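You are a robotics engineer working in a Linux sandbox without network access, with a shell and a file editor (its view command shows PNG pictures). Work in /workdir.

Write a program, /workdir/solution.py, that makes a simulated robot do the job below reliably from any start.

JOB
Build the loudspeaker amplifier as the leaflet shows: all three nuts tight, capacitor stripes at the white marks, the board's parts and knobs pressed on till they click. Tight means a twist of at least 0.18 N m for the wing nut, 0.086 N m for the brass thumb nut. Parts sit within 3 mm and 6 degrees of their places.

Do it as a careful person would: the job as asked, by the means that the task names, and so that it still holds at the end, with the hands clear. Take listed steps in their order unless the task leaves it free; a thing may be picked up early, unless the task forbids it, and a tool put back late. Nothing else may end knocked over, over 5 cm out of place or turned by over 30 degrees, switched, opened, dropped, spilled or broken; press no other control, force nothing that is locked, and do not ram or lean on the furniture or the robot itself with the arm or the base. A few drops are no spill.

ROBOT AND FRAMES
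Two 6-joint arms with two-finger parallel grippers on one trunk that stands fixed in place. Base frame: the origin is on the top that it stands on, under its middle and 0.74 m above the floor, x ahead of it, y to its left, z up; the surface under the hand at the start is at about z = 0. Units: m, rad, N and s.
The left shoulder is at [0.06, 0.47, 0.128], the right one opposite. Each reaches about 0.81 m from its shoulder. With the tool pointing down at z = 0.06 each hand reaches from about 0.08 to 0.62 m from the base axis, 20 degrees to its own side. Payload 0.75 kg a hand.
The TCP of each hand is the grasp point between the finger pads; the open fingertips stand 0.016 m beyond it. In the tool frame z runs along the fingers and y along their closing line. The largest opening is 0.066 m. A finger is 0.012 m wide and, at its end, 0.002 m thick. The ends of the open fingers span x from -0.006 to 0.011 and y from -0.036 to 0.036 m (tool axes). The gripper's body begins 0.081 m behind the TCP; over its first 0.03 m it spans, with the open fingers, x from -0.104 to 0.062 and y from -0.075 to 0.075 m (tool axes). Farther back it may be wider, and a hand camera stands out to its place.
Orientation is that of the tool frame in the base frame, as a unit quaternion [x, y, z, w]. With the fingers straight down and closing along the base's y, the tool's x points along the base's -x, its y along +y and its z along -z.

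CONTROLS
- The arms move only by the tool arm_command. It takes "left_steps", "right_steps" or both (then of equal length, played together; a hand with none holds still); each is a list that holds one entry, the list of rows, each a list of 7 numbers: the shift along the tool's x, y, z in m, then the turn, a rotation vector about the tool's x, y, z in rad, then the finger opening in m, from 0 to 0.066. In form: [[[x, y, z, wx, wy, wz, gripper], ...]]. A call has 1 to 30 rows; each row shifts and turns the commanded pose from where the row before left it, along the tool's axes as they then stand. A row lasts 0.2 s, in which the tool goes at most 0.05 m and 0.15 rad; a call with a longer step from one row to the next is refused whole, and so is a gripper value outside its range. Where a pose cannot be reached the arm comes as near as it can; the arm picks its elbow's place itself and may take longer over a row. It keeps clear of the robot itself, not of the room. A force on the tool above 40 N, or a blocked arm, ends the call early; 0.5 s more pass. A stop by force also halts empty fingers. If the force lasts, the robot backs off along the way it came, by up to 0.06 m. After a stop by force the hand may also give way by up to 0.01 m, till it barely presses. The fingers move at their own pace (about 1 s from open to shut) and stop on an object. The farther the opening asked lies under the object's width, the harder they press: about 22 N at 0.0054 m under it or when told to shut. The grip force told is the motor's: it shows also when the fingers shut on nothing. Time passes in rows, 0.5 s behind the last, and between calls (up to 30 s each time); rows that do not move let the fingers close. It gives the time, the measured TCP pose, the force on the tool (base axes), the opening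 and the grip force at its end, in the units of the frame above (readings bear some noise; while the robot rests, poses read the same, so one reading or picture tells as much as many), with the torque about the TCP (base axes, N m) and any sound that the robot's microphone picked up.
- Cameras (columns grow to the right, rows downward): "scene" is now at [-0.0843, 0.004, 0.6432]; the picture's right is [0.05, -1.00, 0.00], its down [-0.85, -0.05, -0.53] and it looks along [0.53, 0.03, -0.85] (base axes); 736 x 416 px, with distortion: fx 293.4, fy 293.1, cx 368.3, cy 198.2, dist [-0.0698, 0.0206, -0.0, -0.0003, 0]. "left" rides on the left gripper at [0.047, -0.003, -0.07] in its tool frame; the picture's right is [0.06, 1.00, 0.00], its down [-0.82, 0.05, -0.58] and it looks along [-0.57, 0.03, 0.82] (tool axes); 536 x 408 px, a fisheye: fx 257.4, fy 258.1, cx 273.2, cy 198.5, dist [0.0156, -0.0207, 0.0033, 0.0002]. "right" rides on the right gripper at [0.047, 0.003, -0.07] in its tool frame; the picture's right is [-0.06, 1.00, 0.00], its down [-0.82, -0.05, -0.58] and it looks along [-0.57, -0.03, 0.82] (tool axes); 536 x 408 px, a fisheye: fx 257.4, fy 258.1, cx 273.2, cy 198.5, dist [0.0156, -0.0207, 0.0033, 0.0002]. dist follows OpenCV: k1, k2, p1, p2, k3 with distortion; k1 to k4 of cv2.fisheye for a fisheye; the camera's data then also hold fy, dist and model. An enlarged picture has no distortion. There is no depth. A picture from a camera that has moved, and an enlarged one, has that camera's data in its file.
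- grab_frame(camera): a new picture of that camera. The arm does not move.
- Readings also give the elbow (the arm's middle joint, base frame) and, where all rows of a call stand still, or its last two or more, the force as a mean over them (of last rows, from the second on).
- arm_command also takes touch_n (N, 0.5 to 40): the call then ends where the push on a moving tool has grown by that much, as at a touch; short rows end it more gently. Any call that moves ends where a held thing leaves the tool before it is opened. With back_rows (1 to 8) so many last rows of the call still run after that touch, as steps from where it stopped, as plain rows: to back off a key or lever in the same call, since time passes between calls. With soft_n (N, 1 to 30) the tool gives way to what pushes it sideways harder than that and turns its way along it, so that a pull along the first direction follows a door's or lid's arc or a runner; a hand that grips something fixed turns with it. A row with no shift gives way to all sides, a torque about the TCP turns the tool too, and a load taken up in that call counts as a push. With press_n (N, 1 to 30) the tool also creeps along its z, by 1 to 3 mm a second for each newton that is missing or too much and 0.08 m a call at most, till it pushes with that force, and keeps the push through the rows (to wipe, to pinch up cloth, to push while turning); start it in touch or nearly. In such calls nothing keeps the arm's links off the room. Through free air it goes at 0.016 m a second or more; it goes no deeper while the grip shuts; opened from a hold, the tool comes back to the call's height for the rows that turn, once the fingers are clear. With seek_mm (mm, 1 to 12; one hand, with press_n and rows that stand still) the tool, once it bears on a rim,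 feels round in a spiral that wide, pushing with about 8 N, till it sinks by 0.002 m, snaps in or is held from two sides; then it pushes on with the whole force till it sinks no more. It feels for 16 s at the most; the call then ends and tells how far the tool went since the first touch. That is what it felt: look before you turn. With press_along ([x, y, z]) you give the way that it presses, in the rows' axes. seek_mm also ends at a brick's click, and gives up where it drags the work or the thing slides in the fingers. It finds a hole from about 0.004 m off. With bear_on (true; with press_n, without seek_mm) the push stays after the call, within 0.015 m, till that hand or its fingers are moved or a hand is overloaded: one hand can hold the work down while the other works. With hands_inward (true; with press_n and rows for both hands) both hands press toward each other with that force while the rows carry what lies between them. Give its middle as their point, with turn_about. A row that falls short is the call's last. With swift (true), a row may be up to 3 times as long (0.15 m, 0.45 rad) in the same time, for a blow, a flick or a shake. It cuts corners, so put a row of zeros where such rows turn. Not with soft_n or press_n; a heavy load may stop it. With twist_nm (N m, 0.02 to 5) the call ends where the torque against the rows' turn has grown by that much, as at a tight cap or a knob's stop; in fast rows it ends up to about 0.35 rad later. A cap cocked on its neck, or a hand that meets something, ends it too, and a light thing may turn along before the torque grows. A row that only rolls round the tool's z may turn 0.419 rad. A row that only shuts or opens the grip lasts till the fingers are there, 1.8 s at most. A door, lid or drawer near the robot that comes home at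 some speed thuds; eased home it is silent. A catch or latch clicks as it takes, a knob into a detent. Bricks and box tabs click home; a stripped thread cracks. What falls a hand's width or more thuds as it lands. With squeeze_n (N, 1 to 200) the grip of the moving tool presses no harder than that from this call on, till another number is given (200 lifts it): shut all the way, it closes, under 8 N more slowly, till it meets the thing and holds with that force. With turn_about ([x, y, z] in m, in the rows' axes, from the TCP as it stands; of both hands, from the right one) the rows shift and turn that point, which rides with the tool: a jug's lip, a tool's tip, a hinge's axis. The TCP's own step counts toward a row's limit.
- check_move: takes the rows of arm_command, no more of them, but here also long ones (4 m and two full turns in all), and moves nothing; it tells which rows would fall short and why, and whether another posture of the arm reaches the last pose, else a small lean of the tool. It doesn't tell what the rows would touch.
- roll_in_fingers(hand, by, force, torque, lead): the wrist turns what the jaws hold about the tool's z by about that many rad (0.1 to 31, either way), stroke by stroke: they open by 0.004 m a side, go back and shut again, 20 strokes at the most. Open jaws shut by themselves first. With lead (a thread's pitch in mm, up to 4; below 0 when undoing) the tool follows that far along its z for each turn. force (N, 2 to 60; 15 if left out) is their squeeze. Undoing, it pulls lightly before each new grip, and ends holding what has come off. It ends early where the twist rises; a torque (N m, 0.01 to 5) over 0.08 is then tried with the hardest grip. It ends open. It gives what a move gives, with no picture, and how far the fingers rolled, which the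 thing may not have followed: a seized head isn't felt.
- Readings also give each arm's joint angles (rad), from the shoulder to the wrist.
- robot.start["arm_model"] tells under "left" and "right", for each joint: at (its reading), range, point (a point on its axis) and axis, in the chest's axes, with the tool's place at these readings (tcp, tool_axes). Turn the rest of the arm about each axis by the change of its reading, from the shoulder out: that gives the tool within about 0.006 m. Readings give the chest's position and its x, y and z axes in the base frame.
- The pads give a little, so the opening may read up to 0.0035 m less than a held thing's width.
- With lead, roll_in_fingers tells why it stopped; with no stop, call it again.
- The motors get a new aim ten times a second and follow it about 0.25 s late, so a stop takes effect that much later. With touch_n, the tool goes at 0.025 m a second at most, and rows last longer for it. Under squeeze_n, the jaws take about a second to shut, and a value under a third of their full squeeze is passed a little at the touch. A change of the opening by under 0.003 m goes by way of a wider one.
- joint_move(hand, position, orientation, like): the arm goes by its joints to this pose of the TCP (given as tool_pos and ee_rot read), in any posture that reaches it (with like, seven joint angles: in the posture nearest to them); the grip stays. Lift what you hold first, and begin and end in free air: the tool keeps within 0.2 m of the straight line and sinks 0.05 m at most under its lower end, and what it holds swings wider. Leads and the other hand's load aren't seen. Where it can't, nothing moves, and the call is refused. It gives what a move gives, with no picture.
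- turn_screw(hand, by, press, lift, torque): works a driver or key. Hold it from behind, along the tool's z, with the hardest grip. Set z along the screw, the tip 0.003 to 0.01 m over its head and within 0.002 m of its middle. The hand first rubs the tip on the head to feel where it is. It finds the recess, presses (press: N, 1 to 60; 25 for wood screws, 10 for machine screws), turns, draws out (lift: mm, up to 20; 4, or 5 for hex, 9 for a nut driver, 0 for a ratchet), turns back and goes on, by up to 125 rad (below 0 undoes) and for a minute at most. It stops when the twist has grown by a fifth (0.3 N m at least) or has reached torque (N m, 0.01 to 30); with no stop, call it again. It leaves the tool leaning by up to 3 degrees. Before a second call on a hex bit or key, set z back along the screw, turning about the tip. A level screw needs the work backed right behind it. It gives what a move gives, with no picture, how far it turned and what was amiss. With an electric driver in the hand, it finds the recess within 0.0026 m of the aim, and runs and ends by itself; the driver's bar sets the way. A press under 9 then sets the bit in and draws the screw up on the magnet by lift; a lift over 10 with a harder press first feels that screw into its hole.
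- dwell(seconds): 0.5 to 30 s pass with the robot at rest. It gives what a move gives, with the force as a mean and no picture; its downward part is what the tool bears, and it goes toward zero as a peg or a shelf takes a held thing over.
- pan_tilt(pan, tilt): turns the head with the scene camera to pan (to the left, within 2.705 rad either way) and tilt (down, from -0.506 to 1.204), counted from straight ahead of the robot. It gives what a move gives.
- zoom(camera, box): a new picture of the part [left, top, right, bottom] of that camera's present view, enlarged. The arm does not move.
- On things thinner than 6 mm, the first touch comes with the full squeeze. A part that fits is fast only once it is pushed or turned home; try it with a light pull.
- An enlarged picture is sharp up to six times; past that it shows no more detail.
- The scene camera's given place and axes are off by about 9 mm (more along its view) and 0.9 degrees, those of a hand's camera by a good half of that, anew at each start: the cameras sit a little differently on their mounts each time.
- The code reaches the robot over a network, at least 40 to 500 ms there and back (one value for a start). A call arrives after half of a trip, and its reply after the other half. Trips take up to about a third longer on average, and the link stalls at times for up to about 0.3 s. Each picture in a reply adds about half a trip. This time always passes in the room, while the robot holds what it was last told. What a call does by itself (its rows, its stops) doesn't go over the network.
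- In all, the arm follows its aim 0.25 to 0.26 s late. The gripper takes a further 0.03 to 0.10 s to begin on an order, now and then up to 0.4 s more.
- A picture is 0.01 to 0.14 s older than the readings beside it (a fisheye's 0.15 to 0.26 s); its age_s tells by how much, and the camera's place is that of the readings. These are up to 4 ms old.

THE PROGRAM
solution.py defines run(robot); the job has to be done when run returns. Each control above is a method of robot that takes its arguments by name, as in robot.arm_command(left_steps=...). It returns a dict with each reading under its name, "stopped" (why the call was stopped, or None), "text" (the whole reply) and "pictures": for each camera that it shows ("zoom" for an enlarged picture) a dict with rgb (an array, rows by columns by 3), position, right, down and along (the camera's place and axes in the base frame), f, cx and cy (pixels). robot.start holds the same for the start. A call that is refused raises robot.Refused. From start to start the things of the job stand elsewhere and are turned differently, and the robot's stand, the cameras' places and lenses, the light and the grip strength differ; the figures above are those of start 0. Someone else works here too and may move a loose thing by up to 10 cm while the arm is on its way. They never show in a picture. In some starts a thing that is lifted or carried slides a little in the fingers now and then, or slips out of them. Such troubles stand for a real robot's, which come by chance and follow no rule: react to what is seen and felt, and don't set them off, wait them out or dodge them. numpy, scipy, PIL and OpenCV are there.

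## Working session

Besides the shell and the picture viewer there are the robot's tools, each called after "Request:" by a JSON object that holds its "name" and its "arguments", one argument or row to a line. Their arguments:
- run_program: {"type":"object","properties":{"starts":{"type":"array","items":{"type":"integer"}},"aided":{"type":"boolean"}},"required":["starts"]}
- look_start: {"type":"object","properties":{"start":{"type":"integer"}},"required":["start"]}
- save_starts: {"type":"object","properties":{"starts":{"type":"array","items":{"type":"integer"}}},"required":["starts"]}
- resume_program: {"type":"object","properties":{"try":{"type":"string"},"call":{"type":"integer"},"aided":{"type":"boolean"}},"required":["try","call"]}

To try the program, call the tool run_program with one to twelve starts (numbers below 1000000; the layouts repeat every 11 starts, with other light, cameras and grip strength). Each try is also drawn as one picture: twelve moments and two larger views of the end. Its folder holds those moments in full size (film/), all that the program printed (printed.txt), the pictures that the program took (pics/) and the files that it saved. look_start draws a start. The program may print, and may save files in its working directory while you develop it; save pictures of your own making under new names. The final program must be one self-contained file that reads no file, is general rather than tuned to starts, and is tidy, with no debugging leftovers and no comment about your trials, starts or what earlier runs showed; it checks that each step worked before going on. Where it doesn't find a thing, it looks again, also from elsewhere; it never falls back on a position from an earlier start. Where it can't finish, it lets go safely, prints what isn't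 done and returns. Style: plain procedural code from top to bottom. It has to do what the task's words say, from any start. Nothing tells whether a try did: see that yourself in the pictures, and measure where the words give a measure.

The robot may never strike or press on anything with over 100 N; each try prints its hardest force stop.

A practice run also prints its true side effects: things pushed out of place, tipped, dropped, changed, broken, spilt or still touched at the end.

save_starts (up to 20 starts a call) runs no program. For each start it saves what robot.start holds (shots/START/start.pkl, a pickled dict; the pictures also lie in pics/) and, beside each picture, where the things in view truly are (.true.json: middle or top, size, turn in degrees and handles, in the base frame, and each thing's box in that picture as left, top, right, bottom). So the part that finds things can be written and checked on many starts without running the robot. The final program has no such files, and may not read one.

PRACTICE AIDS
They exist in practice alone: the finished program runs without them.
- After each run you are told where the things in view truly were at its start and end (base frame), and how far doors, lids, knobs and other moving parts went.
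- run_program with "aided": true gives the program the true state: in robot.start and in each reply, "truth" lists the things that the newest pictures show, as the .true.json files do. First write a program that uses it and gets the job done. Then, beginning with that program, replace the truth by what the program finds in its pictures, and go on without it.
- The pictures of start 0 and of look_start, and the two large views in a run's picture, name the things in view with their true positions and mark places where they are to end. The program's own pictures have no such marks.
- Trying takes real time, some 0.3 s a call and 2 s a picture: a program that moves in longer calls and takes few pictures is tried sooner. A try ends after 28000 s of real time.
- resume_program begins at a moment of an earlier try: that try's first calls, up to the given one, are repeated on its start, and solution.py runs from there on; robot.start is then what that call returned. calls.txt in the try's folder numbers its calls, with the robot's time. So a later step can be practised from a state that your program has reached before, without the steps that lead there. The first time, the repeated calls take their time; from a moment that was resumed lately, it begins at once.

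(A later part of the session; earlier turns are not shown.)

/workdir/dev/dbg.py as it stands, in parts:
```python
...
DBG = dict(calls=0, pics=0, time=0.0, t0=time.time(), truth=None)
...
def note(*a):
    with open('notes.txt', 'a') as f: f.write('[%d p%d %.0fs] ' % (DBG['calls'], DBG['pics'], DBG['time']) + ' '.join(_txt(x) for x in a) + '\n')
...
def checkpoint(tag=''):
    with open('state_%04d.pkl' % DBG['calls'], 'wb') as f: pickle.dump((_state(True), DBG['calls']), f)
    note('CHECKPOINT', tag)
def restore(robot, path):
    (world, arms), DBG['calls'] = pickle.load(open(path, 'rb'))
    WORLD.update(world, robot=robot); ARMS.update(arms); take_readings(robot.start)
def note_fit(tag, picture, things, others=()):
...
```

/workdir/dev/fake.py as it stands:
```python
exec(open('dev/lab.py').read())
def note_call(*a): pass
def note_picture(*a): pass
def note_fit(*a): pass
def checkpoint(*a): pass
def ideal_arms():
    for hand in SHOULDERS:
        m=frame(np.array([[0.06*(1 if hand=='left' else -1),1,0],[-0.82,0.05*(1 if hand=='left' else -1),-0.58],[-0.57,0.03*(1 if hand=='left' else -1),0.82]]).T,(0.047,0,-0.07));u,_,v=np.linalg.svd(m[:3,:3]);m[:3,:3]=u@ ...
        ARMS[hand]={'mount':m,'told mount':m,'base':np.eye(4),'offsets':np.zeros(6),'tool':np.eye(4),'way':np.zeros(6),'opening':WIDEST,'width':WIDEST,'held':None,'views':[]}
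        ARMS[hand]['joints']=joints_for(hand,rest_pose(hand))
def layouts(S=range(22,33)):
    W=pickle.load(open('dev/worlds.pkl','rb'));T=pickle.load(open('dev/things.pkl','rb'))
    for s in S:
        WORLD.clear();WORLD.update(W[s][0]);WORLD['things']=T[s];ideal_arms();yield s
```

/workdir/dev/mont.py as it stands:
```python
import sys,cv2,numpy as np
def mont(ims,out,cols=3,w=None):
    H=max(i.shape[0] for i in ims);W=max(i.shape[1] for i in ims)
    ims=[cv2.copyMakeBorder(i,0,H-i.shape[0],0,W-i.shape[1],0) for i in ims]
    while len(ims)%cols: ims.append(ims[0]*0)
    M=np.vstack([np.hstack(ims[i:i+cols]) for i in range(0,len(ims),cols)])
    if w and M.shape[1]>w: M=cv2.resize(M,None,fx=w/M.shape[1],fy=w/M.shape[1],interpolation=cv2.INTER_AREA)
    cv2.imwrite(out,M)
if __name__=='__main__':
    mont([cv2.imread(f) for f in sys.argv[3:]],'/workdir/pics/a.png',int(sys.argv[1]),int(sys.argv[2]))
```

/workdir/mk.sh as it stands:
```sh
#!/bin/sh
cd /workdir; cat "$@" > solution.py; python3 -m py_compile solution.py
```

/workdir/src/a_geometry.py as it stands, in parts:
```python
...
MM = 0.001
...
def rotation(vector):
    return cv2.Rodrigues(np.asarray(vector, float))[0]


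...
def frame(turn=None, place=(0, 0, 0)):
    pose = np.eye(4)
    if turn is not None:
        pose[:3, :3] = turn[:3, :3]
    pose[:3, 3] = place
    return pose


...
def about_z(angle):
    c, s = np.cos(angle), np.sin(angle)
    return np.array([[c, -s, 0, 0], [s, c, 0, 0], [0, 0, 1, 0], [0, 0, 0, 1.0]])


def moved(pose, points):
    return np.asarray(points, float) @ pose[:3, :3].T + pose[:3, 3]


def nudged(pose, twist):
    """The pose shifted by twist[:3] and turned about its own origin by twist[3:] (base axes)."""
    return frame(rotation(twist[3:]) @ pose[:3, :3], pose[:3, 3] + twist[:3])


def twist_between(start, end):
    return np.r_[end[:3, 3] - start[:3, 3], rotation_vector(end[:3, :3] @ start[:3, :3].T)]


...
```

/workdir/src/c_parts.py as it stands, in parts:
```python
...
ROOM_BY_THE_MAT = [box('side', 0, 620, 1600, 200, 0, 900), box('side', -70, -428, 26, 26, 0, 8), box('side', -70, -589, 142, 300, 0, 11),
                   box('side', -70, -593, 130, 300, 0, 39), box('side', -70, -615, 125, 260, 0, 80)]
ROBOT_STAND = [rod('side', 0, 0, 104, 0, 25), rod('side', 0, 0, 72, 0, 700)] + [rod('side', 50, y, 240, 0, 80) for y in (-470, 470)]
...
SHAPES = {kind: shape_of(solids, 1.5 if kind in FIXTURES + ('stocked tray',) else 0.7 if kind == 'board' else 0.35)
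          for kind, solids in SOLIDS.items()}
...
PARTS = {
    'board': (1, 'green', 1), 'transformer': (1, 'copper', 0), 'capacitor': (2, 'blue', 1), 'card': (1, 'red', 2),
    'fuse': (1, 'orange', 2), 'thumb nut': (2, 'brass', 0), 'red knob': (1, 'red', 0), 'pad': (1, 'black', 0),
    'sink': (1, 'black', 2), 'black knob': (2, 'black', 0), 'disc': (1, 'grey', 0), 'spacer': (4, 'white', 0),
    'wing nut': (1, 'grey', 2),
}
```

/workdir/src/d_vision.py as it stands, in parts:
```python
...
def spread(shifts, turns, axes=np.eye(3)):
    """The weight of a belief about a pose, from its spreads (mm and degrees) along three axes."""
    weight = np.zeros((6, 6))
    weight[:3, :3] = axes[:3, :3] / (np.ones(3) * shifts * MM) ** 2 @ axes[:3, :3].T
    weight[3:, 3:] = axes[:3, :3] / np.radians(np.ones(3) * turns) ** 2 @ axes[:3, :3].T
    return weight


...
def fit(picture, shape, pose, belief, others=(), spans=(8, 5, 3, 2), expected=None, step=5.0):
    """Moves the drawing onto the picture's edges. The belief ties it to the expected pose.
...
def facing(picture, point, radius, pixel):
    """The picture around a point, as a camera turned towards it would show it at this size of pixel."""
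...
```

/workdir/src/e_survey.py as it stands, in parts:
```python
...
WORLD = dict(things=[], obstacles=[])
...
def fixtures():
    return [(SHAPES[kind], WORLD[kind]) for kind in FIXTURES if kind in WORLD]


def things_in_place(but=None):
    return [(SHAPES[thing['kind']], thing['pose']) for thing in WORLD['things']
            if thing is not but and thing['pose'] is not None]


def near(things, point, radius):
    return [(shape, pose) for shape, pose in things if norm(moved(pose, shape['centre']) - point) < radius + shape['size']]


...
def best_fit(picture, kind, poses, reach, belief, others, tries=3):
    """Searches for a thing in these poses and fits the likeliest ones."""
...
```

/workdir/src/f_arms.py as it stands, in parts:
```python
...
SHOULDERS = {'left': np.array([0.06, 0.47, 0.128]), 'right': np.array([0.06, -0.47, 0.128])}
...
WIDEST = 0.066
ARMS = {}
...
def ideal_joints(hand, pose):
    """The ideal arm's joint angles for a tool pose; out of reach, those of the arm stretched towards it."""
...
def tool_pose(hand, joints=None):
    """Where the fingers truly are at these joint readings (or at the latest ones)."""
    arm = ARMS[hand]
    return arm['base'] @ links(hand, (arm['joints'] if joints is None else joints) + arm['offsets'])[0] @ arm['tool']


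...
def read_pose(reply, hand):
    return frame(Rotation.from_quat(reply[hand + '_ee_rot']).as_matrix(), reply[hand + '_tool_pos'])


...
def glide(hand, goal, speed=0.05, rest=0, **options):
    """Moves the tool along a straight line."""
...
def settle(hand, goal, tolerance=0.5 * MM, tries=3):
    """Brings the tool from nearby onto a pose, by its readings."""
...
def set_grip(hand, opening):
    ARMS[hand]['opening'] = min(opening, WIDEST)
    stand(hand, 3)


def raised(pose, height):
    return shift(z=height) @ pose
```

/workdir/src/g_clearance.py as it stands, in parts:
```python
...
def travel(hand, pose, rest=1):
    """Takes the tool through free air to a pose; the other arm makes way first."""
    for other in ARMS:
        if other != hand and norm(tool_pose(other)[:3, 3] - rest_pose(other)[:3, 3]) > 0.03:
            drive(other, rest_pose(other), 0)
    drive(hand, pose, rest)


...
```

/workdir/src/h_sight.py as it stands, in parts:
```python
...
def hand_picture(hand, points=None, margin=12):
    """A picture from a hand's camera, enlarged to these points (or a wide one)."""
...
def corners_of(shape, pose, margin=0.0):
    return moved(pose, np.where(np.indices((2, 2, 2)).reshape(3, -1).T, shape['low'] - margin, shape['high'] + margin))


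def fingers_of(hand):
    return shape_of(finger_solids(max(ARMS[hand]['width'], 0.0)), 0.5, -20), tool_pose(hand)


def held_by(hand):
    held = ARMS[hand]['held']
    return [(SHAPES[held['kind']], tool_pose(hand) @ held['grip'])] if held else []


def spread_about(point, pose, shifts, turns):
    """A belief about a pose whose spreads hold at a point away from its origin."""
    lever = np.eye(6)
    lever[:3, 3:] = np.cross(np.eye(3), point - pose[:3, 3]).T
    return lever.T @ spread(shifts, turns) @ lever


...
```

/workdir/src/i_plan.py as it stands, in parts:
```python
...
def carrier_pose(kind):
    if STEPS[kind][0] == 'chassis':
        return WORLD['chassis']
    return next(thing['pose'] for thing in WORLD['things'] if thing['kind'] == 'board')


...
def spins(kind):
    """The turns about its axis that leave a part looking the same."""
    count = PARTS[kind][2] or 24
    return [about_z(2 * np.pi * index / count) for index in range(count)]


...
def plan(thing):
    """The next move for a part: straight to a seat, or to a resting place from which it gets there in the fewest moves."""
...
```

```bash
cd /workdir && cat > src/j_skills.py <<'EOF'


# ---------------------------------------------------------------- looking closely

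def around(hand, point, but=None):
    """What may hide or back a thing near this point in a hand's picture."""
    sunk = [(shape, raised(pose, -2 * MM)) for shape, pose in fixtures()[1:] + things_in_place(but)]
    return near(sunk, point, 0.05) + [fingers_of(hand)]


def look_at(hand, thing):
    """Fits a loose thing where it is expected in a hand's picture."""
    kind, pose = thing['kind'], thing['pose']
    shape, reach = SHAPES[kind], 0.008
    picture = hand_picture(hand, corners_of(shape, pose, reach))
    middle = moved(pose, shape['centre'])
    poses = [nudged(pose, np.r_[0, 0, 0, 0, 0, angle]) for angle in (0, -0.1, 0.1)]
    belief = spread_about(middle, pose, (6, 6, 1.2), (3, 3, 10))
    found = best_fit(picture, kind, poses, reach, belief, around(hand, middle, thing))
    note('look', kind, found['score'], found['share'], twist_between(pose, found['pose']) * 1000)  # DBG
    note_fit('look ' + kind, picture, [(shape, found['pose'])], around(hand, middle, thing))  # DBG
    return found


def look_in_hand(hand):
    """Fits the held part between the fingers, and keeps how it sits there."""
    held, tool = ARMS[hand]['held'], tool_pose(hand)
    shape, pose = SHAPES[held['kind']], tool @ held['grip']
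    picture = hand_picture(hand, corners_of(shape, pose, 0.002))
    tool, fingers = tool_pose(hand), [fingers_of(hand)]
    pose = tool @ held['grip']
    belief = spread_about(moved(tool, PAD_POINT), pose, (2, 0.5, 1.5), (2, 5, 5), tool)
    rough = facing(picture, moved(pose, shape['centre']), 1.5 * shape['size'], min(shape['size'] / 40, 0.4 * MM))
    found = fit(rough, shape, pose, belief, fingers, (12, 9, 7, 5, 3), step=3)
    found = fit(picture, shape, found['pose'], belief, fingers, (6, 4, 3, 2), pose)
    note('in hand', held['kind'], found['score'], found['count'], twist_between(held['grip'], inv(tool) @ found['pose']) * 1000)  # DBG
    note_fit('hand ' + held['kind'], picture, [(shape, found['pose'])], fingers)  # DBG
    held['grip'] = inv(tool) @ found['pose']
    return found


def look_at_seat(hand, kind, seat):
    """Where a seat is for this arm, from a wide picture of what carries it."""
    carrier, pose = STEPS[kind][0], carrier_pose(kind)
    point = (pose @ seat)[:3, 3]
    picture = hand_picture(hand)
    others = [one for one in things_in_place() if one[0] is not SHAPES[carrier]] + [fingers_of(hand)] + held_by(hand)
    belief = spread_about(point, pose, (2.5, 2.5, 1.5), (0.6, 0.6, 0.8))
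    found = fit(picture, SHAPES[carrier], pose, belief, others, (12, 9, 7, 5, 3, 2))
    note('seat', kind, found['score'], found['count'], twist_between(pose @ seat, found['pose'] @ seat) * 1000)  # DBG
    note_fit('seat ' + kind, picture, [(SHAPES[carrier], found['pose'])], others)  # DBG
    return found['pose'] @ seat


def spun_like(kind, pose, like):
    """Of the poses that a part can't be told from, the one nearest to another."""
    if PARTS[kind][2] == 0:
        turn = inv(pose)[:3, :3] @ like[:3, :3]
        return pose @ about_z(np.arctan2(turn[1, 0] - turn[0, 1], turn[0, 0] + turn[1, 1]))
    return min((pose @ spin for spin in spins(kind)), key=lambda one: norm(twist_between(one, like)[3:]))


# ---------------------------------------------------------------- handling a part

def take(thing, move):
    hand, kind = move['hand'], thing['kind']
    arm = ARMS[hand]
    arm['opening'] = min(move['width'] + 2 * PLAY, WIDEST)
    travel(hand, raised(move['start'] @ move['hold'], HOVER), 2)
    found = look_at(hand, thing)
    thing['pose'] = pose = spun_like(kind, found['pose'], move['start'])
    arm['opening'] = min(move['width'] + PLAY, WIDEST)
    goal = pose @ move['hold']
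    glide(hand, raised(goal, 0.015), 0.03)
    glide(hand, goal, 0.015, 1)
    settle(hand, goal)
    note('at grip', twist_between(goal, tool_pose(hand)) * 1000)  # DBG
    thing['grip'] = inv(tool_pose(hand)) @ pose
    set_grip(hand, 0.0)
    note('shut', arm['width'] * 1000, move['width'] * 1000, twist_between(goal, tool_pose(hand)) * 1000)  # DBG
    thing['pose'], arm['held'] = None, thing
    glide(hand, raised(goal, HOVER), 0.03, 2)
    note('lifted', arm['width'] * 1000)  # DBG
    look_in_hand(hand)


def height_over(hand, seat):
    return (inv(seat) @ tool_pose(hand) @ ARMS[hand]['held']['grip'])[:3, 3]


def offer(move):
    """Brings the held part just above its guide. Gives the seat as the arm finds it."""
    hand = move['hand']
    thing = ARMS[hand]['held']
    kind = thing['kind']
    entry = STEPS[kind][2] * MM
    travel(hand, raised(move['goal'], entry + 0.02) @ inv(spun_like(kind, thing['grip'], inv(move['hold']))), 2)
    look_in_hand(hand)
    thing['grip'] = spun_like(kind, thing['grip'], inv(move['hold']))
    seat = look_at_seat(hand, kind, move['seat'])
    goal = raised(seat, entry + 0.003) @ inv(thing['grip'])
    glide(hand, goal, 0.012, 1)
    settle(hand, goal, 0.4 * MM)
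    note('offered', height_over(hand, seat) * 1000, twist_between(goal, tool_pose(hand)) * 1000)  # DBG
    return seat


def let_go(hand, width):
    arm = ARMS[hand]
    thing, arm['held'] = arm['held'], None
    thing['pose'] = tool_pose(hand) @ thing['grip']
    set_grip(hand, width + 0.7 * PLAY)
    glide(hand, raised(tool_pose(hand), HOVER), 0.03, 2)
EOF
python3 - <<'EOF'
p='/workdir/src/h_sight.py';s=open(p).read()
s=s.replace("def spread_about(point, pose, shifts, turns):","def spread_about(point, pose, shifts, turns, axes=np.eye(3)):")
s=s.replace("return lever.T @ spread(shifts, turns) @ lever","return lever.T @ spread(shifts, turns, axes) @ lever")
open(p,'w').write(s)
EOF
python3 - <<'EOF'
exec(open('/workdir/src/a_geometry.py').read())
d=np.array([1.,2,3]);w=np.array([.1,.2,-.4])
print(np.cross(np.eye(3),d).T@w,np.cross(w,d))
EOF
cat > dev/r2.py <<'EOF'

def snap(hand, tag, points=None):
    p = hand_picture(hand, points); note_fit(tag, p, [])
def run(robot):
    restore(robot, '/workdir/runs/012_start22/state_0072.pkl')
    WORLD['obstacles'] = [(paint, moved(WORLD['mat'], corners), radius) for paint, corners, radius in ROOM_BY_THE_MAT] + ROBOT_STAND + WORLD['obstacles'][-2:]
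    for kind in ('pad', 'transformer', 'disc', 'wing nut'):
        thing = [t for t in WORLD['things'] if t['kind'] == kind][0]
        checkpoint(kind)
        move = plan(thing); hand = move['hand']; entry = STEPS[kind][2] * MM
        take(thing, move)
        seat = offer(move)
        checkpoint('offered')
        if kind == 'wing nut': 
            pickle.dump((move, seat), open('move.pkl', 'wb')); snap(hand, 'over'); return
        for h in (entry - 0.005, 0.002 if kind != 'transformer' else -0.001):
            r = glide(hand, raised(seat, h) @ inv(thing['grip']), 0.015, 2)
            note('down', r, height_over(hand, seat) * 1000)
        snap(hand, 'down')
        let_go(hand, move['width'])
        thing.update(pose=move['goal'], done=True, seat=move['seat'])
        look_at(hand, thing)
EOF
./mk.sh src/*.py dev/dbg.py dev/r2.py
```

```text
[ 1.4 -0.7  0. ] [ 1.4 -0.7  0. ]
```

Request:
{"name": "resume_program", "arguments": {
  "try": "runs/012_start22",
  "call": 72,
  "aided": true
}}

```text
start 22: the program ran to its end; ended at 305 s after 89 calls; force stops 0; side effects: am wing is still touched; picture: runs/013_start22/film.png
truly, at the start (base frame, m): amplifier chassis middle [0.375, -0.003, 0.028], turned -1.0 degrees; rubber pad middle [0.374, 0.428, 0.022], turned -67.0 degrees; ring transformer middle [0.454, 0.132, 0.015], turned 179.0 degrees; clamp disc middle [0.412, 0.34, 0.022], turned -67.0 degrees; green amplifier board middle [0.224, 0.225, 0.024], turned -133.0 degrees; white spacer middle [0.391, 0.108, 0.006], turned -73.0 degrees; white spacer middle [0.367, -0.101, 0.006], turned 85.0 degrees; white spacer middle [0.398, -0.182, 0.02], turned -150.0 degrees; white spacer middle [0.53, -0.193, 0.006],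 turned 69.0 degrees; wing nut middle [0.275, -0.247, 0.023], turned -90.0 degrees; brass thumb nut middle [0.278, -0.121, 0.021], turned -94.0 degrees; blue filter capacitor middle [0.465, -0.152, 0.011], turned 89.0 degrees; brass thumb nut middle [0.275, -0.195, 0.021], turned -90.0 degrees; blue filter capacitor middle [0.493, -0.21, 0.018], turned -150.0 degrees; black heat sink middle [0.163, -0.329, 0.007], turned -100.0 degrees; red tone card middle [0.365, -0.156, 0.025], turned -90.0 degrees
truly, at the end (base frame, m): amplifier chassis middle [0.375, -0.003, 0.028], turned -1.0 degrees; rubber pad middle [0.286, -0.001, 0.01], turned -106.0 degrees; ring transformer middle [0.286, -0.001, 0.026], turned 145.0 degrees; clamp disc middle [0.285, -0.002, 0.043], turned -132.0 degrees; green amplifier board middle [0.224, 0.225, 0.024], turned -133.0 degrees; white spacer middle [0.391, 0.108, 0.006], turned -73.0 degrees; white spacer middle [0.367, -0.101, 0.006], turned 85.0 degrees; white spacer middle [0.398, -0.182, 0.02], turned -150.0 degrees; wing nut middle [0.286, -0.001, 0.067], turned 1.0 degrees; brass thumb nut middle [0.278, -0.121, 0.021], turned -94.0 degrees; blue filter capacitor middle [0.465, -0.152, 0.011], turned 89.0 degrees; brass thumb nut middle [0.275, -0.195, 0.021], turned -90.0 degrees; black heat sink middle [0.163, -0.329, 0.007], turned -100.0 degrees; red tone card middle [0.365, -0.156, 0.025], turned -90.0 degrees; orange blade fuse middle [0.361, -0.316, 0.003], turned 80.0 degrees; red knob middle [0.32, -0.143, 0.022], turned -90.0 degrees
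```

```bash
cd /workdir; cat runs/013_start22/notes.txt | cut -c1-170; cat > dev/fv.py <<'EOF'
import sys,glob;sys.path.insert(0,'/workdir/dev')
from mont import mont
import cv2
d=sorted(glob.glob('/workdir/runs/%s*'%sys.argv[1]))[-1];cols=int(sys.argv[2]);pats=sys.argv[3:] or ['']
fs=sorted(glob.glob(d+'/fits/*.jpg'));out=[]
for f in fs:
    n=f.split('/')[-1];k=int(n[:4])
    for p in pats:
        if ('-' in p and int(p.split('-')[0])<=k<=int(p.split('-')[1])) or ('-' not in p and p in n): out.append(f);break
ims=[cv2.imread(f) for f in out[:30]];print(len(out))
ims=[cv2.resize(i,(536,int(536*i.shape[0]/i.shape[1]))) for i in ims]
mont(ims,'/workdir/pics/a.png',cols,min(2000,cols*536))
EOF
python3 dev/fv.py 013 5
```

```text
[72 p0 0s] CHECKPOINT pad
[72 p0 0s] route right 2 13
[73 p0 155s] route left 2 7.6
[75 p1 158s] look pad 0.875 0.988 [   1.9    -0.74   -0.16   -2.03    9.08 -150.45]
[80 p1 166s] at grip [-1.32 -0.46 -0.29 -0.17  3.22 -1.44]
[81 p1 168s] shut 54.4 56 [-0.92  0.04 -0.2   1.79  3.   -3.44]
[82 p1 170s] lifted 54.4
[83 p2 170s] in hand pad 0.853 273 [-0.67 -0.73  0.7   3.11 -1.89 25.74]
[83 p2 170s] route left 2 1.3
[85 p3 175s] in hand pad 0.802 271 [ 0.01  0.06  0.01  0.9  -0.55 -3.36]
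[86 p4 175s] seat pad 0.706 555 [ -0.48   0.24   1.36 -14.18  -2.08  -0.96]
[90 p4 183s] offered [ 2.67 -0.3  55.03] [ 0.82 -1.59  3.07 -7.73 -5.06 -6.69]
[90 p4 183s] CHECKPOINT offered
[91 p4 185s] down None [ 2.18 -0.56 46.75]
[92 p4 189s] down None [-0.63  0.2   1.  ]
[96 p6 194s] look pad 0.46 0.944 [  0.92   0.56   0.18 -11.78  15.17 -53.44]
[96 p6 194s] CHECKPOINT transformer
[96 p6 194s] route left 4 2
[98 p7 198s] look transformer 0.417 1 [  1.35  -0.21  -0.29   1.93 -17.39 149.15]
[103 p7 207s] at grip [ 0.43 -0.   -0.41  2.11 -3.96 -1.97]
[104 p7 208s] shut 57.5 58.5 [-0.17  0.09 -1.2   2.53 -2.01 -1.95]
[105 p7 210s] lifted 57.5
[106 p8 210s] in hand transformer 0.408 514 [-1.23 -0.    0.65 10.93  4.22  0.81]
[106 p8 210s] route left 4 1.5
[108 p9 215s] in hand transformer 0.42 511 [ 0.04 -0.04 -0.27  2.12 -4.46  0.14]
[109 p10 215s] seat transformer 0.714 487 [ -0.42   0.54   1.24 -17.89   0.06  -1.05]
[113 p10 223s] offered [ 1.35 -1.02 49.23] [-0.31 -0.78  0.25 -0.36 -2.39 -2.49]
[113 p10 223s] CHECKPOINT offered
[114 p10 225s] down None [ 1.36 -1.8  44.12]
[115 p10 229s] down None [-0.38  0.07  1.47]
[119 p12 234s] look transformer 0.323 0.979 [  0.11   0.58   0.27  -9.89  -1.93 -45.93]
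[119 p12 234s] CHECKPOINT disc
[119 p12 234s] route left 4 1.4
[121 p13 239s] look disc 0.65 0.987 [  2.16  -0.25  -0.26 -22.79  49.68 202.36]
[126 p13 247s] at grip [-1.72  0.69 -0.93  3.66  5.47 -0.97]
[127 p13 249s] shut 41.6 44 [-1.14 -0.68 -0.35  3.95  1.45 -6.93]
[128 p13 251s] lifted 41.6
[129 p14 251s] in hand disc 0.554 383 [ -0.76   1.02   1.06  -2.85  21.07 -50.31]
[129 p14 251s] route left 2 0.6
[131 p15 256s] in hand disc 0.492 379 [  0.09  -0.06   0.8   -0.74 -55.92   3.41]
[132 p16 256s] seat disc 0.716 552 [ -0.31   0.68   1.48 -14.92  -1.28  -0.98]
[136 p16 264s] offered [-0.54 -0.84 18.48] [-0.95  0.3  -0.53  2.28  4.48 -6.43]
[136 p16 264s] CHECKPOINT offered
[137 p16 265s] down None [ 1.37 -0.27 13.88]
[138 p16 267s] down None [-0.02 -0.55  2.3 ]
[142 p18 272s] look disc 0.781 0.961 [ -0.14   0.06   0.01   1.85  -2.19 -99.72]
[142 p18 272s] CHECKPOINT wing nut
[142 p18 272s] route left 2 2
[143 p18 277s] route right 2 2
[145 p19 281s] look wing nut 0.477 1 [ -0.91  -0.11  -0.37 -12.53 -17.75  -7.93]
[150 p19 289s] at grip [-0.46  0.38 -0.6  -1.69 -1.74  4.35]
[151 p19 290s] shut 30.7 32 [-0.66  0.18 -0.8  -3.87  0.22 10.31]
[152 p19 292s] lifted 30.7
[153 p20 292s] in hand wing nut 0.224 511 [ -0.54   0.07   0.42  32.43 -37.05  20.42]
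[153 p20 292s] route right 2 2.2
[155 p21 297s] in hand wing nut 0.223 523 [ 0.55 -0.12  0.13  1.41 48.47 12.84]
[156 p22 297s] seat wing nut 0.656 495 [-0.06  0.05  0.35 10.14 -0.06 -1.67]
[160 p22 305s] offered [-0.25 -0.21 15.95] [ 0.18 -0.01 -0.04  2.59 -3.67  0.4 ]
[160 p22 305s] CHECKPOINT offered
23
```

View /workdir/pics/a.png

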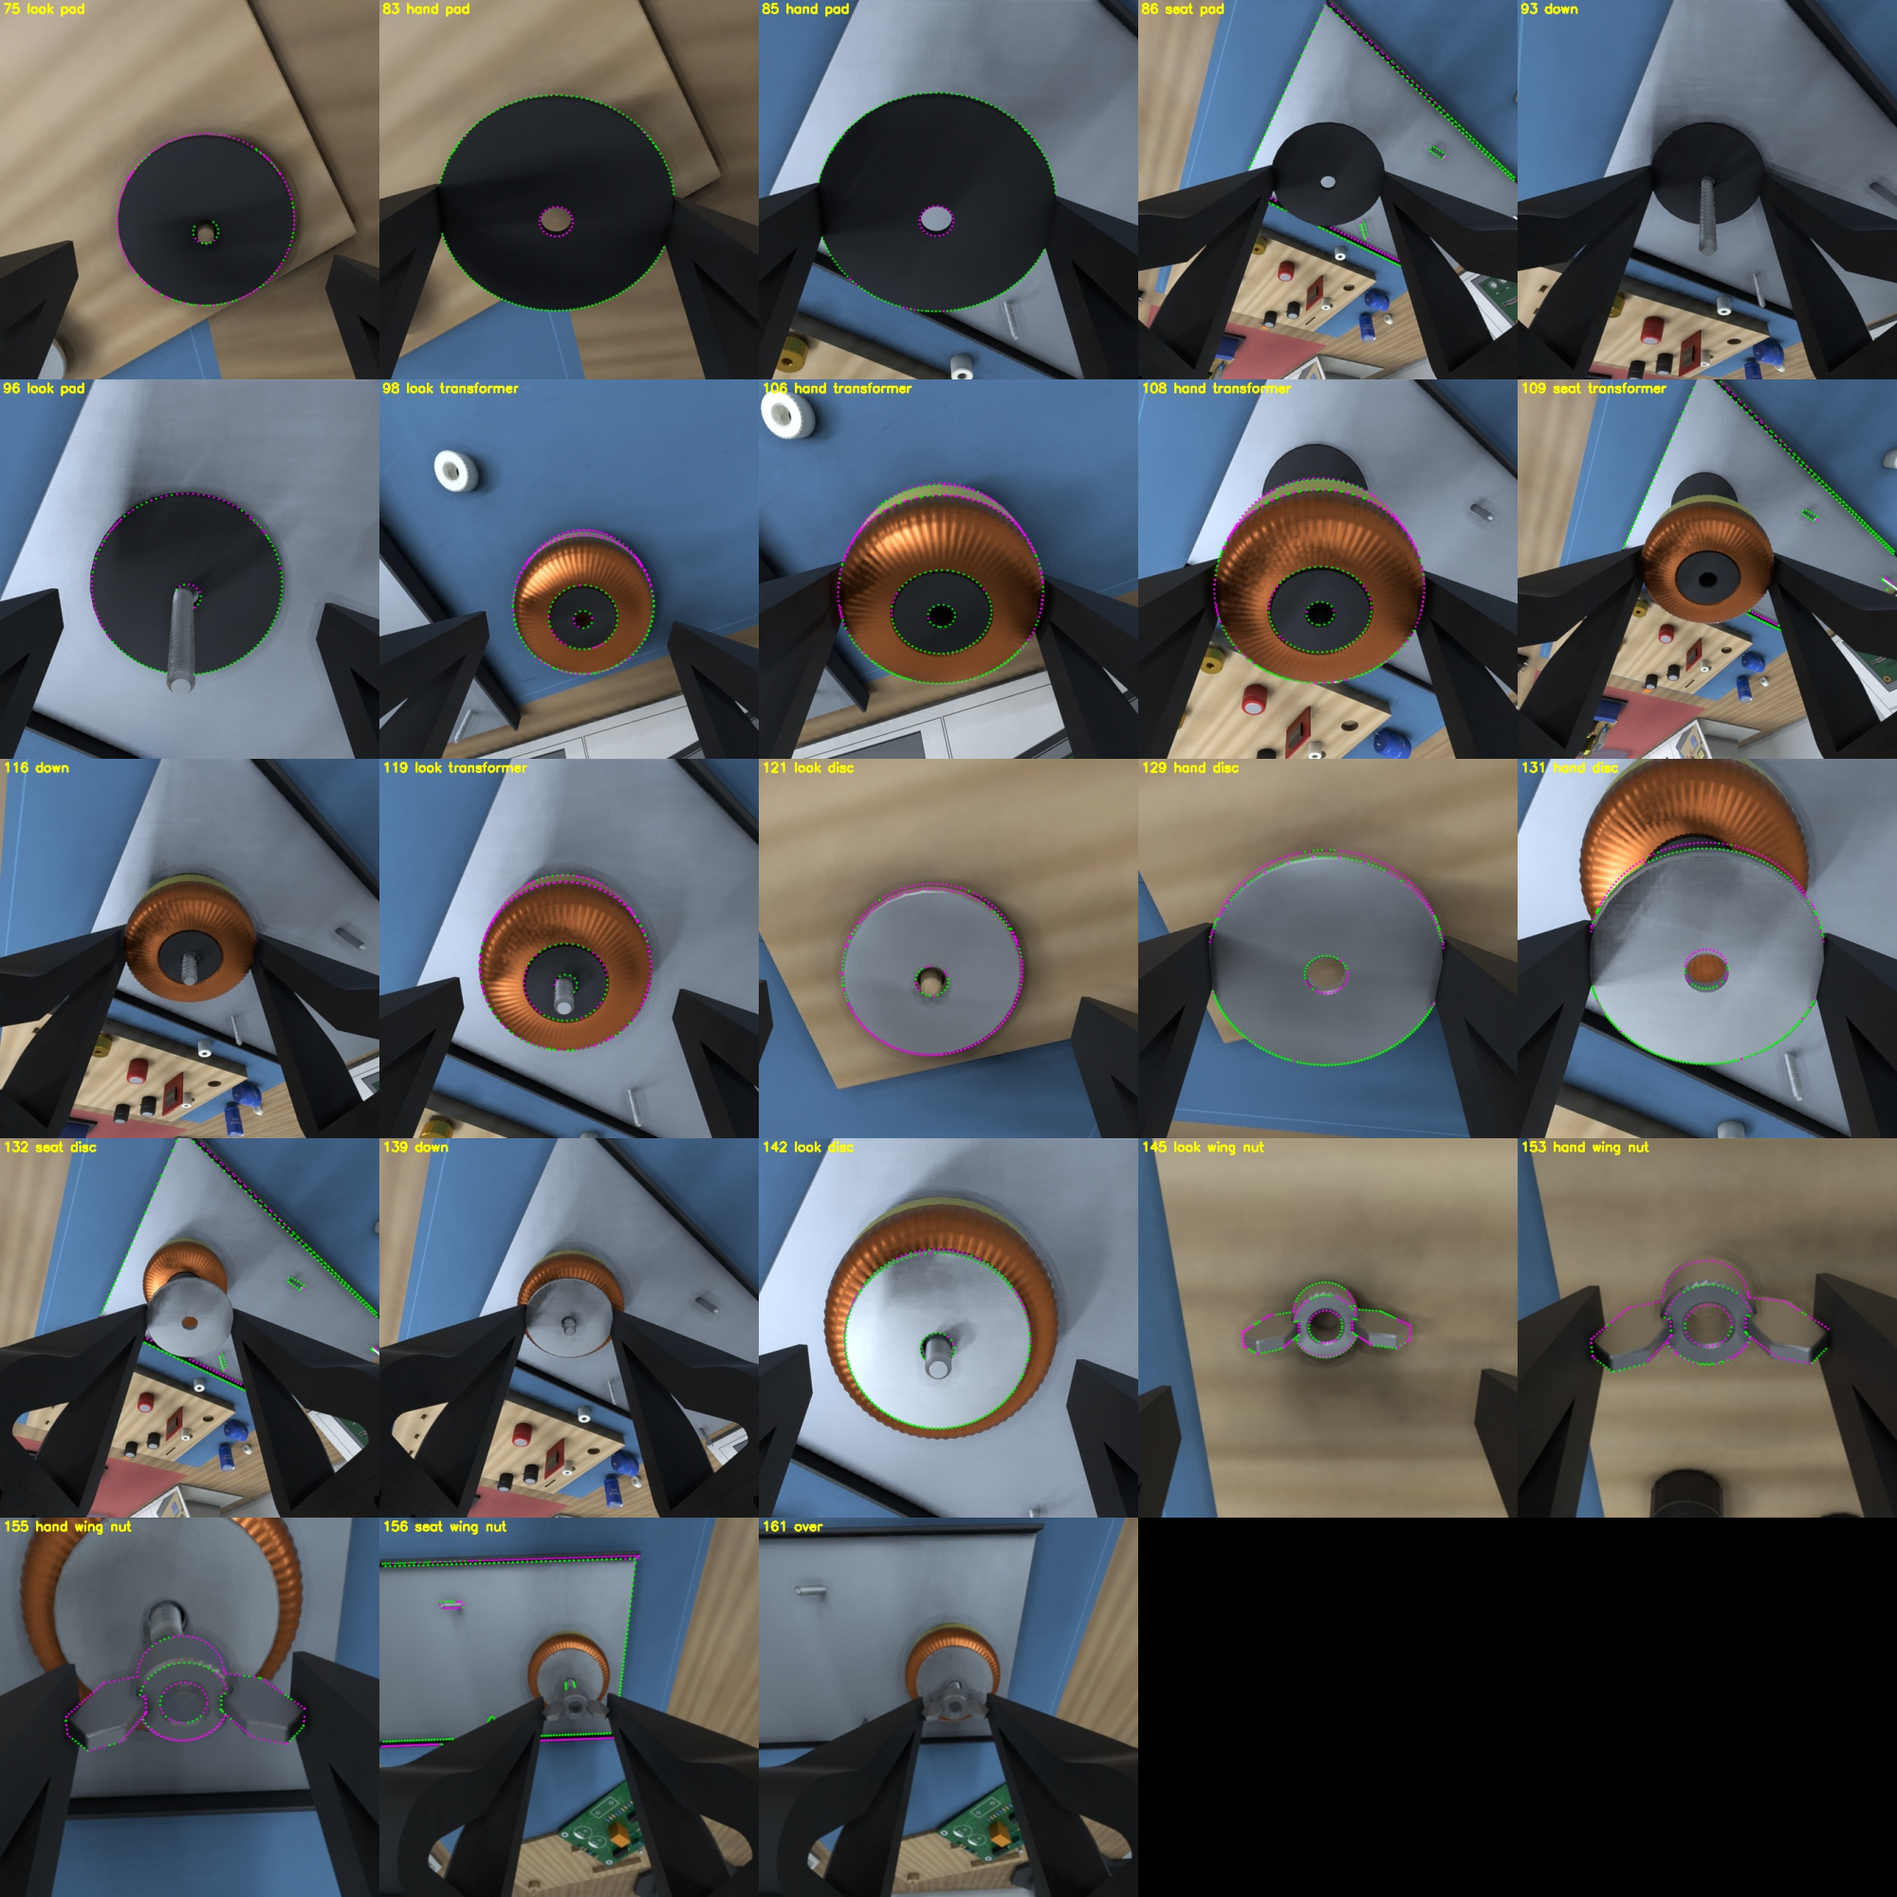

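```bash
cd /workdir && cat >> dev/fake.py <<'EOF'
def readlog(run):
    d=sorted(glob.glob('/workdir/runs/%s*'%run))[-1];L=[]
    with open(d+'/log.pkl','rb') as f:
        while True:
            try: L.append(pickle.load(f))
            except EOFError: break
    files=sorted(f for f in glob.glob(d+'/pics/*.png') if not f.split('/')[-1].startswith('000'))
    for e in L:
        if e['what']=='picture': e['file']=files[e['pic']-1]
    return L
def usepic(e,run=None):
    w,a=e['state'];WORLD.update(w);ARMS.clear();ARMS.update(a)
    return dict(e['picture'],rgb=cv2.imread(e['file'])[:,:,::-1].copy())
EOF
cat > dev/u1.py <<'EOF'
exec(open('dev/fake.py').read())
L=readlog('013');C=[e for e in L if e['what']=='call']
for t in [e for e in C if 'truth' in e['reply']][-1]['reply']['truth']: print(t['name'],t['centre'],t['foot_top_z'],t['size'])
prev=None;cmd={}
for e in C:
    r=e['reply']
    if e['control']!='arm_command': continue
    h='left' if 'left_steps' in e['arguments'] else 'right';rows=np.array(e['arguments'][h+'_steps'][0])
    P=read_pose(r,h)
    if prev is not None and h+'_tool_pos' in prev:
        P0=read_pose(prev,h);D=np.eye(4)
        for row in rows: D=D@frame(rotation(row[3:6]),row[:3])
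        if len(rows)<8: print(e['n'],h[0],len(rows),'cmd',(P0@D-P0)[:3,3]*1e3,'got',(P-P0)[:3,3]*1e3,' dq cmd',((ideal_joints(h,P0@D)-ideal_joints(h,P0))*1e3).round(),'got',((ideal_joints(h,P)-ideal_joints(h,P0))*1e3).round())
    prev=r
print(C[3]['reply']['text'])
EOF
python3 dev/u1.py | cut -c1-200
```

```text
amplifier chassis [0.375, -0.003, 0.028] [0.0, 0.055] [0.27, 0.14, 0.055]
rubber pad [0.286, -0.001, 0.01] [0.008, 0.011] [0.056, 0.056, 0.003]
ring transformer [0.286, -0.001, 0.026] [0.011, 0.041] [0.058, 0.058, 0.03]
clamp disc [0.285, -0.002, 0.043] [0.041, 0.044] [0.044, 0.044, 0.003]
green amplifier board [0.224, 0.225, 0.024] [0.0, 0.049] [0.15, 0.11, 0.022]
white spacer [0.391, 0.108, 0.006] [0.0, 0.012] [0.012, 0.012, 0.012]
white spacer [0.367, -0.101, 0.006] [0.0, 0.012] [0.012, 0.012, 0.012]
white spacer [0.398, -0.182, 0.02] [0.014, 0.026] [0.012, 0.012, 0.012]
white spacer [0.53, -0.193, 0.006] [-0.002, 0.013] [0.012, 0.012, 0.012]
wing nut [0.286, -0.001, 0.067] [0.058, 0.076] [0.032, 0.014, 0.017]
brass thumb nut [0.278, -0.121, 0.021] [0.014, 0.027] [0.016, 0.016, 0.013]
blue filter capacitor [0.465, -0.152, 0.011] [-0.002, 0.024] [0.022, 0.022, 0.036]
brass thumb nut [0.275, -0.195, 0.021] [0.014, 0.027] [0.016, 0.016, 0.013]
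blue filter capacitor [0.493, -0.21, 0.018] [0.0, 0.036] [0.022, 0.022, 0.036]
black heat sink [0.163, -0.329, 0.007] [0.0, 0.014] [0.036, 0.014, 0.036]
red tone card [0.365, -0.156, 0.025] [0.008, 0.042] [0.038, 0.006, 0.034]
76 l 3 cmd [  1.506  -0.538 -15.138] got [  1.2   1.3 -15.6]  dq cmd [  3.  39.  11.  -8. -42.   4.] got [  5.  39.  13.   0. -42.   4.]
77 l 7 cmd [  0.458  -0.782 -15.048] got [  2.6  -0.5 -16. ]  dq cmd [ -0.  34.  18.  -4. -51.   2.] got [  3.  45.   7.  -7. -46.   7.]
78 l 3 cmd [-0.52  -1.046  6.533] got [-2.3  0.4  0.6]  dq cmd [ -7. -28.  10.   8.  -5. -11.] got [ -2. -11.  12.   6.  -7.  -8.]
79 l 2 cmd [ 2.836 -1.781  2.674] got [-0.5 -1.   0.1]  dq cmd [ -1.   1. -12.  -6.   8.   8.] got [-2. -1.  1. -3. -0.  2.]
80 l 2 cmd [-0.798  1.662 -5.401] got [-0.6 -0.2 -0.1]  dq cmd [ 5. 19. -3.  1.  2.  1.] got [-1.  1. -1. -0.  4.  1.]
81 l 3 cmd [0. 0. 0.] got [0.4 0.5 0.1]  dq cmd [0. 0. 0. 0. 0. 0.] got [ 0.  1. -1.  3.  1.  1.]
88 l 4 cmd [-3.702 -0.661 12.527] got [-2.4  1.2 -2.6]  dq cmd [ -9. -31.  13.   6.  -4. -11.] got [-5. -2. 13.  4. -5. -6.]
89 l 4 cmd [-2.053  0.284  2.617] got [-2.8  0.7  2.2]  dq cmd [-1. -5. -0. -6.  7. -0.] got [-3. -7.  6. -4.  4. -5.]
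90 l 3 cmd [ 5.49  -2.111 -8.922] got [ 2.8 -2.7  3.6]  dq cmd [  5.  26. -16.   7.  -8.  10.] got [  1.  -0. -12.   3.  -3.  11.]
91 l 6 cmd [ -2.763   3.724 -14.09 ] got [-0.4  0.2 -8.3]  dq cmd [  0.   9.  32.  -6. -22. -12.] got [ -0.   7.  17.  -1. -21.  -8.]
94 l 3 cmd [0. 0. 0.] got [ 4.2  2.5 -0.1]  dq cmd [0. 0. 0. 0. 0. 0.] got [10.  1. -1. -3.  3.  8.]
99 l 3 cmd [  1.682  -1.297 -16.224] got [  3.1  -3.4 -13. ]  dq cmd [-10.  11.  36.  28. -65. -11.] got [-10.  18.  13.  24. -47. -11.]
101 l 3 cmd [ 2.947 -0.525  3.484] got [ 0.7  1.2 -0.5]  dq cmd [  4.   8. -27.  -4.  23.  12.] got [  6.  10. -16.  -9.  20.   9.]
102 l 3 cmd [ 2.677 -3.546 13.532] got [2.  0.  1.1]  dq cmd [ -5. -25.  -1.   9.  -8.  -8.] got [ 0.  2. -7.  7.  2. -0.]
103 l 3 cmd [-3.937  0.877 -2.914] got [-0.7 -0.5 -0.4]  dq cmd [-1. -3. 16. -7. -5. -3.] got [-2. -3.  6.  2. -7. -3.]
104 l 3 cmd [0. 0. 0.] got [-0.6  0.1 -0.8]  dq cmd [0. 0. 0. 0. 0. 0.] got [-0.  0.  2. -1. -1.  0.]
111 l 4 cmd [-1.943 -2.916  4.547] got [-0.5  0.7 -0.4]  dq cmd [ -8.   0. -15.   7.  10.   0.] got [-1.  1. -1.  1.  5.  1.]
112 l 4 cmd [-0.241 -3.689 14.485] got [-0.6 -2.4  1.7]  dq cmd [ -4. -25.  -4.   1.  -6.  -7.] got [-6. -1. -4.  8. -5. -9.]
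113 l 2 cmd [-0.008  1.983  0.169] got [-0.8 -0.3  0.5]  dq cmd [  5.  -0.  -1. -10.  10.  13.] got [-0.  1. -3. -4.  4.  8.]
114 l 5 cmd [ -0.837   3.433 -23.659] got [-0.6 -0.3 -5.1]  dq cmd [  2.  28.  30.  -2. -29.  -1.] got [  1.  -0.  18.  -7. -22.  11.]
117 l 3 cmd [0. 0. 0.] got [ 1.4  0.1 -0.4]  dq cmd [0. 0. 0. 0. 0. 0.] got [ 0. -0.  2.  6. -5. -8.]
122 l 3 cmd [  5.829   1.478 -17.   ] got [  4.3   2.3 -11. ]  dq cmd [ 20.  75. -44. -25.  25.  43.] got [ 20.  50. -30. -24.  19.  39.]
123 l 7 cmd [ -0.956   2.019 -19.242] got [  3.   -0.7 -15.4]  dq cmd [  1.  34.  26.   7. -54.  -7.] got [  1.  35.   9.   2. -46.  -1.]
124 l 4 cmd [-0.156  0.502  5.895] got [-1.2  1.8 -1.2]  dq cmd [  1. -20.   7.   1.  -3.  -1.] got [ 3. -0.  5.  0. -0.  1.]
125 l 2 cmd [-1.045 -1.975 -0.146] got [-0.7 -0.2 -0.8]  dq cmd [-6. -1.  2.  1. -2. -2.] got [-1. -0.  3.  0. -3. -5.]
126 l 2 cmd [ 2.557 -1.397  3.15 ] got [-1.6  0.2 -0.3]  dq cmd [ -1.  -1. -11.   1.   7.   9.] got [-2. -1.  2.  2.  4.  3.]
127 l 3 cmd [0. 0. 0.] got [ 0.6 -1.4  0.6]  dq cmd [0. 0. 0. 0. 0. 0.] got [-4. -0. -2.  2. -1.  1.]
134 l 3 cmd [-1.921 -1.725 14.238] got [0.4 0.8 1.4]  dq cmd [ -4. -26.  -2.  -1.   5.  -8.] got [ 2.  0. -5. -1.  9. -7.]
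135 l 3 cmd [-1.623  0.571 -2.698] got [ 0.3 -1.7 -0.6]  dq cmd [ -2.  -2.  13.   0. -10.  10.] got [ -1.  -1.   4.  -0. -13.  -1.]
136 l 3 cmd [-1.812  2.006  0.869] got [-2.3  1.3  0.3]  dq cmd [-2. -1. -0.  0. 14.  5.] got [-2. -1.  0. -3. 11. 12.]
137 l 5 cmd [  1.633   0.452 -19.949] got [ 1.3 -1.4 -4.5]  dq cmd [  0.  29.  15.   7. -30. -12.] got [ -1.   4.   8.   6. -20.  -1.]
138 l 6 cmd [  0.577   1.592 -11.932] got [ -0.9   0.9 -11.6]  dq cmd [  5.   8.  25.  -8. -30.  -5.] got [ -1.   6.  29.   2. -34. -10.]
140 l 3 cmd [0. 0. 0.] got [-0.1  0.1 -1.3]  dq cmd [0. 0. 0. 0. 0. 0.] got [ 1.  1.  3. -3. -3. -1.]
146 r 3 cmd [ -3.8     0.553 -13.215] got [ -2.8  -0.6 -12.9]  dq cmd [ 21.  12.  37. -21. -62.  50.] got [ 15.   8.  41. -19. -67.  48.]
147 r 7 cmd [ -0.724   1.106 -15.658] got [ -1.4   0.8 -16.4]  dq cmd [  4.  36.  19.  -1. -52.  -7.] got [  8.  35.  23.  -6. -57.   3.]
148 r 2 cmd [3.005 1.967 3.052] got [ 0.3  0.  -0.5]  dq cmd [ -7.   1. -15.   9.  10.  -4.] got [-3.  6. -5.  5.  7. -7.]
149 r 3 cmd [2.32  2.247 6.685] got [1.2 0.9 2.6]  dq cmd [ -0. -22.   0.  -0.  -7.   8.] got [-3. -8. -1.  4. -3.  5.]
150 r 3 cmd [-5.733 -5.109 -9.045] got [-1.2 -0.2 -2. ]  dq cmd [ 6. 21. 11. -9.  6. -8.] got [ 6.  5.  2. -7. -1. -1.]
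151 r 3 cmd [0. 0. 0.] got [-0.2 -0.2 -0.2]  dq cmd [0. 0. 0. 0. 0. 0.] got [ 0.  1. -1. -0.  2. -6.]
158 r 3 cmd [-2.671  0.026  1.677] got [-0.8 -0.4  1.3]  dq cmd [  5. -10.  13.  -0.  -8.  -4.] got [-0. -8.  9.  3. -6. -6.]
159 r 2 cmd [ 0.585 -0.79   0.386] got [ 0.6 -1.3  0.4]  dq cmd [ 1. -3.  3. -8. -1.  8.] got [ 0. -6.  9. -7. -5.  1.]
160 r 3 cmd [-1.474  1.526 -9.229] got [-0.6  0.9  0. ]  dq cmd [  1.  27. -16.   8.  10.   1.] got [ 1.  0. -0.  1. -2.  1.]
time: 160.2
left_tool_pos: [0.3766, 0.4286, 0.0505]
left_ee_rot: [0.104, 0.995, 0.009, 0.006]
left_ft_force: [2.2, -0.8, 4.9]
left_wrist_torque: [0.0, 0.21, 0.05]
left_width: 0.0658
left_gripper_force: 0.0
left_joint angles: [0.141, 0.047, 0.0, 2.147, -0.023, 0.937, -0.052]
left_elbow: [0.1354, 0.4569, 0.4267]
right_tool_pos: [0.2899, -0.4222, 0.3085]
right_ee_rot: [-0.035, 0.999, 0.018, -0.008]
right_ft_force: [5.2, 1.6, 2.1]
right_wrist_torque: [-0.03, -0.23, -0.04]
right_width: 0.0661
right_gripper_force: 0.0
right_joint angles: [0.173, -0.368, 0.0, 1.674, 0.04, 1.847, 0.112]
right_elbow: [0.0082, -0.4781, 0.4287]
left joints allow a turn about the tool's z of: [2.967, -2.967]
chest position: [0.0001, 0.0001, 0.1281]
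chest axes: [[1.0, 0.0, 0.0], [0.0, 1.0, 0.0], [0.0, 0.0, 1.0]]
head pan, tilt: [0.002, 1.0]
```

```bash
cd /workdir && cat > dev/u2.py <<'EOF'
exec(open('dev/fake.py').read())
def lags(runs,start):
    st=pickle.load(open('shots/%d/start.pkl'%start,'rb')) if os.path.exists('shots/%d/start.pkl'%start) else None
    C=[]
    for r in runs: 
        new=[e for e in readlog(r) if e['what']=='call'];C=[e for e in C if e['n']<new[0]['n']]+new
    cmd={h:read_pose(st,h) for h in SHOULDERS};last={h:ideal_joints(h,cmd[h]) for h in cmd};out=[]
    for e in C:
        if e['control']!='arm_command': continue
        r=e['reply'];h='left' if 'left_steps' in e['arguments'] else 'right';rows=np.array(e['arguments'][h+'_steps'][0])
        for row in rows: cmd[h]=cmd[h]@frame(rotation(row[3:6]),row[:3])
        P=read_pose(r,h)
        if r['stopped']: cmd[h]=P
        q=ideal_joints(h,P);out.append((e['n'],h,len(rows),q,(q-last[h])*1e3,(ideal_joints(h,cmd[h])-q)*1e3));last[h]=q
    return out
if __name__=='__main__':
    np.set_printoptions(formatter={'float':lambda v:'%4.0f'%v})
    for n,h,k,q,dq,lag in lags(['012_start22','013'],22):
        if n>72: print('%3d'%n,h[0],'%2d'%k,'moved',np.clip(dq,-99,99),'lag',lag)
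EOF
ls shots; python3 dev/u2.py 2>&1 | tail -75
```

```text
0
1
10
2
3
4
5
6
7
8
9
Traceback (most recent call last):
  File "/workdir/dev/u2.py", line 18, in <module>
    for n,h,k,q,dq,lag in lags(['012_start22','013'],22):
                          ~~~~^^^^^^^^^^^^^^^^^^^^^^^^^^
  File "/workdir/dev/u2.py", line 7, in lags
    cmd={h:read_pose(st,h) for h in SHOULDERS};last={h:ideal_joints(h,cmd[h]) for h in cmd};out=[]
           ~~~~~~~~~^^^^^^
  File "/workdir/src/f_arms.py", line 61, in read_pose
    return frame(Rotation.from_quat(reply[hand + '_ee_rot']).as_matrix(), reply[hand + '_tool_pos'])
                                    ~~~~~^^^^^^^^^^^^^^^^^^
TypeError: 'NoneType' object is not subscriptable
```

Request:
{"name": "save_starts", "arguments": {
  "starts": [22,25,31]
}}

```text
shots/22: start.pkl, pics/000_scene.true.json, pics/000_right.true.json, pics/000_left.true.json
shots/25: start.pkl, pics/000_scene.true.json, pics/000_right.true.json, pics/000_left.true.json
shots/31: start.pkl, pics/000_scene.true.json, pics/000_right.true.json, pics/000_left.true.json
```

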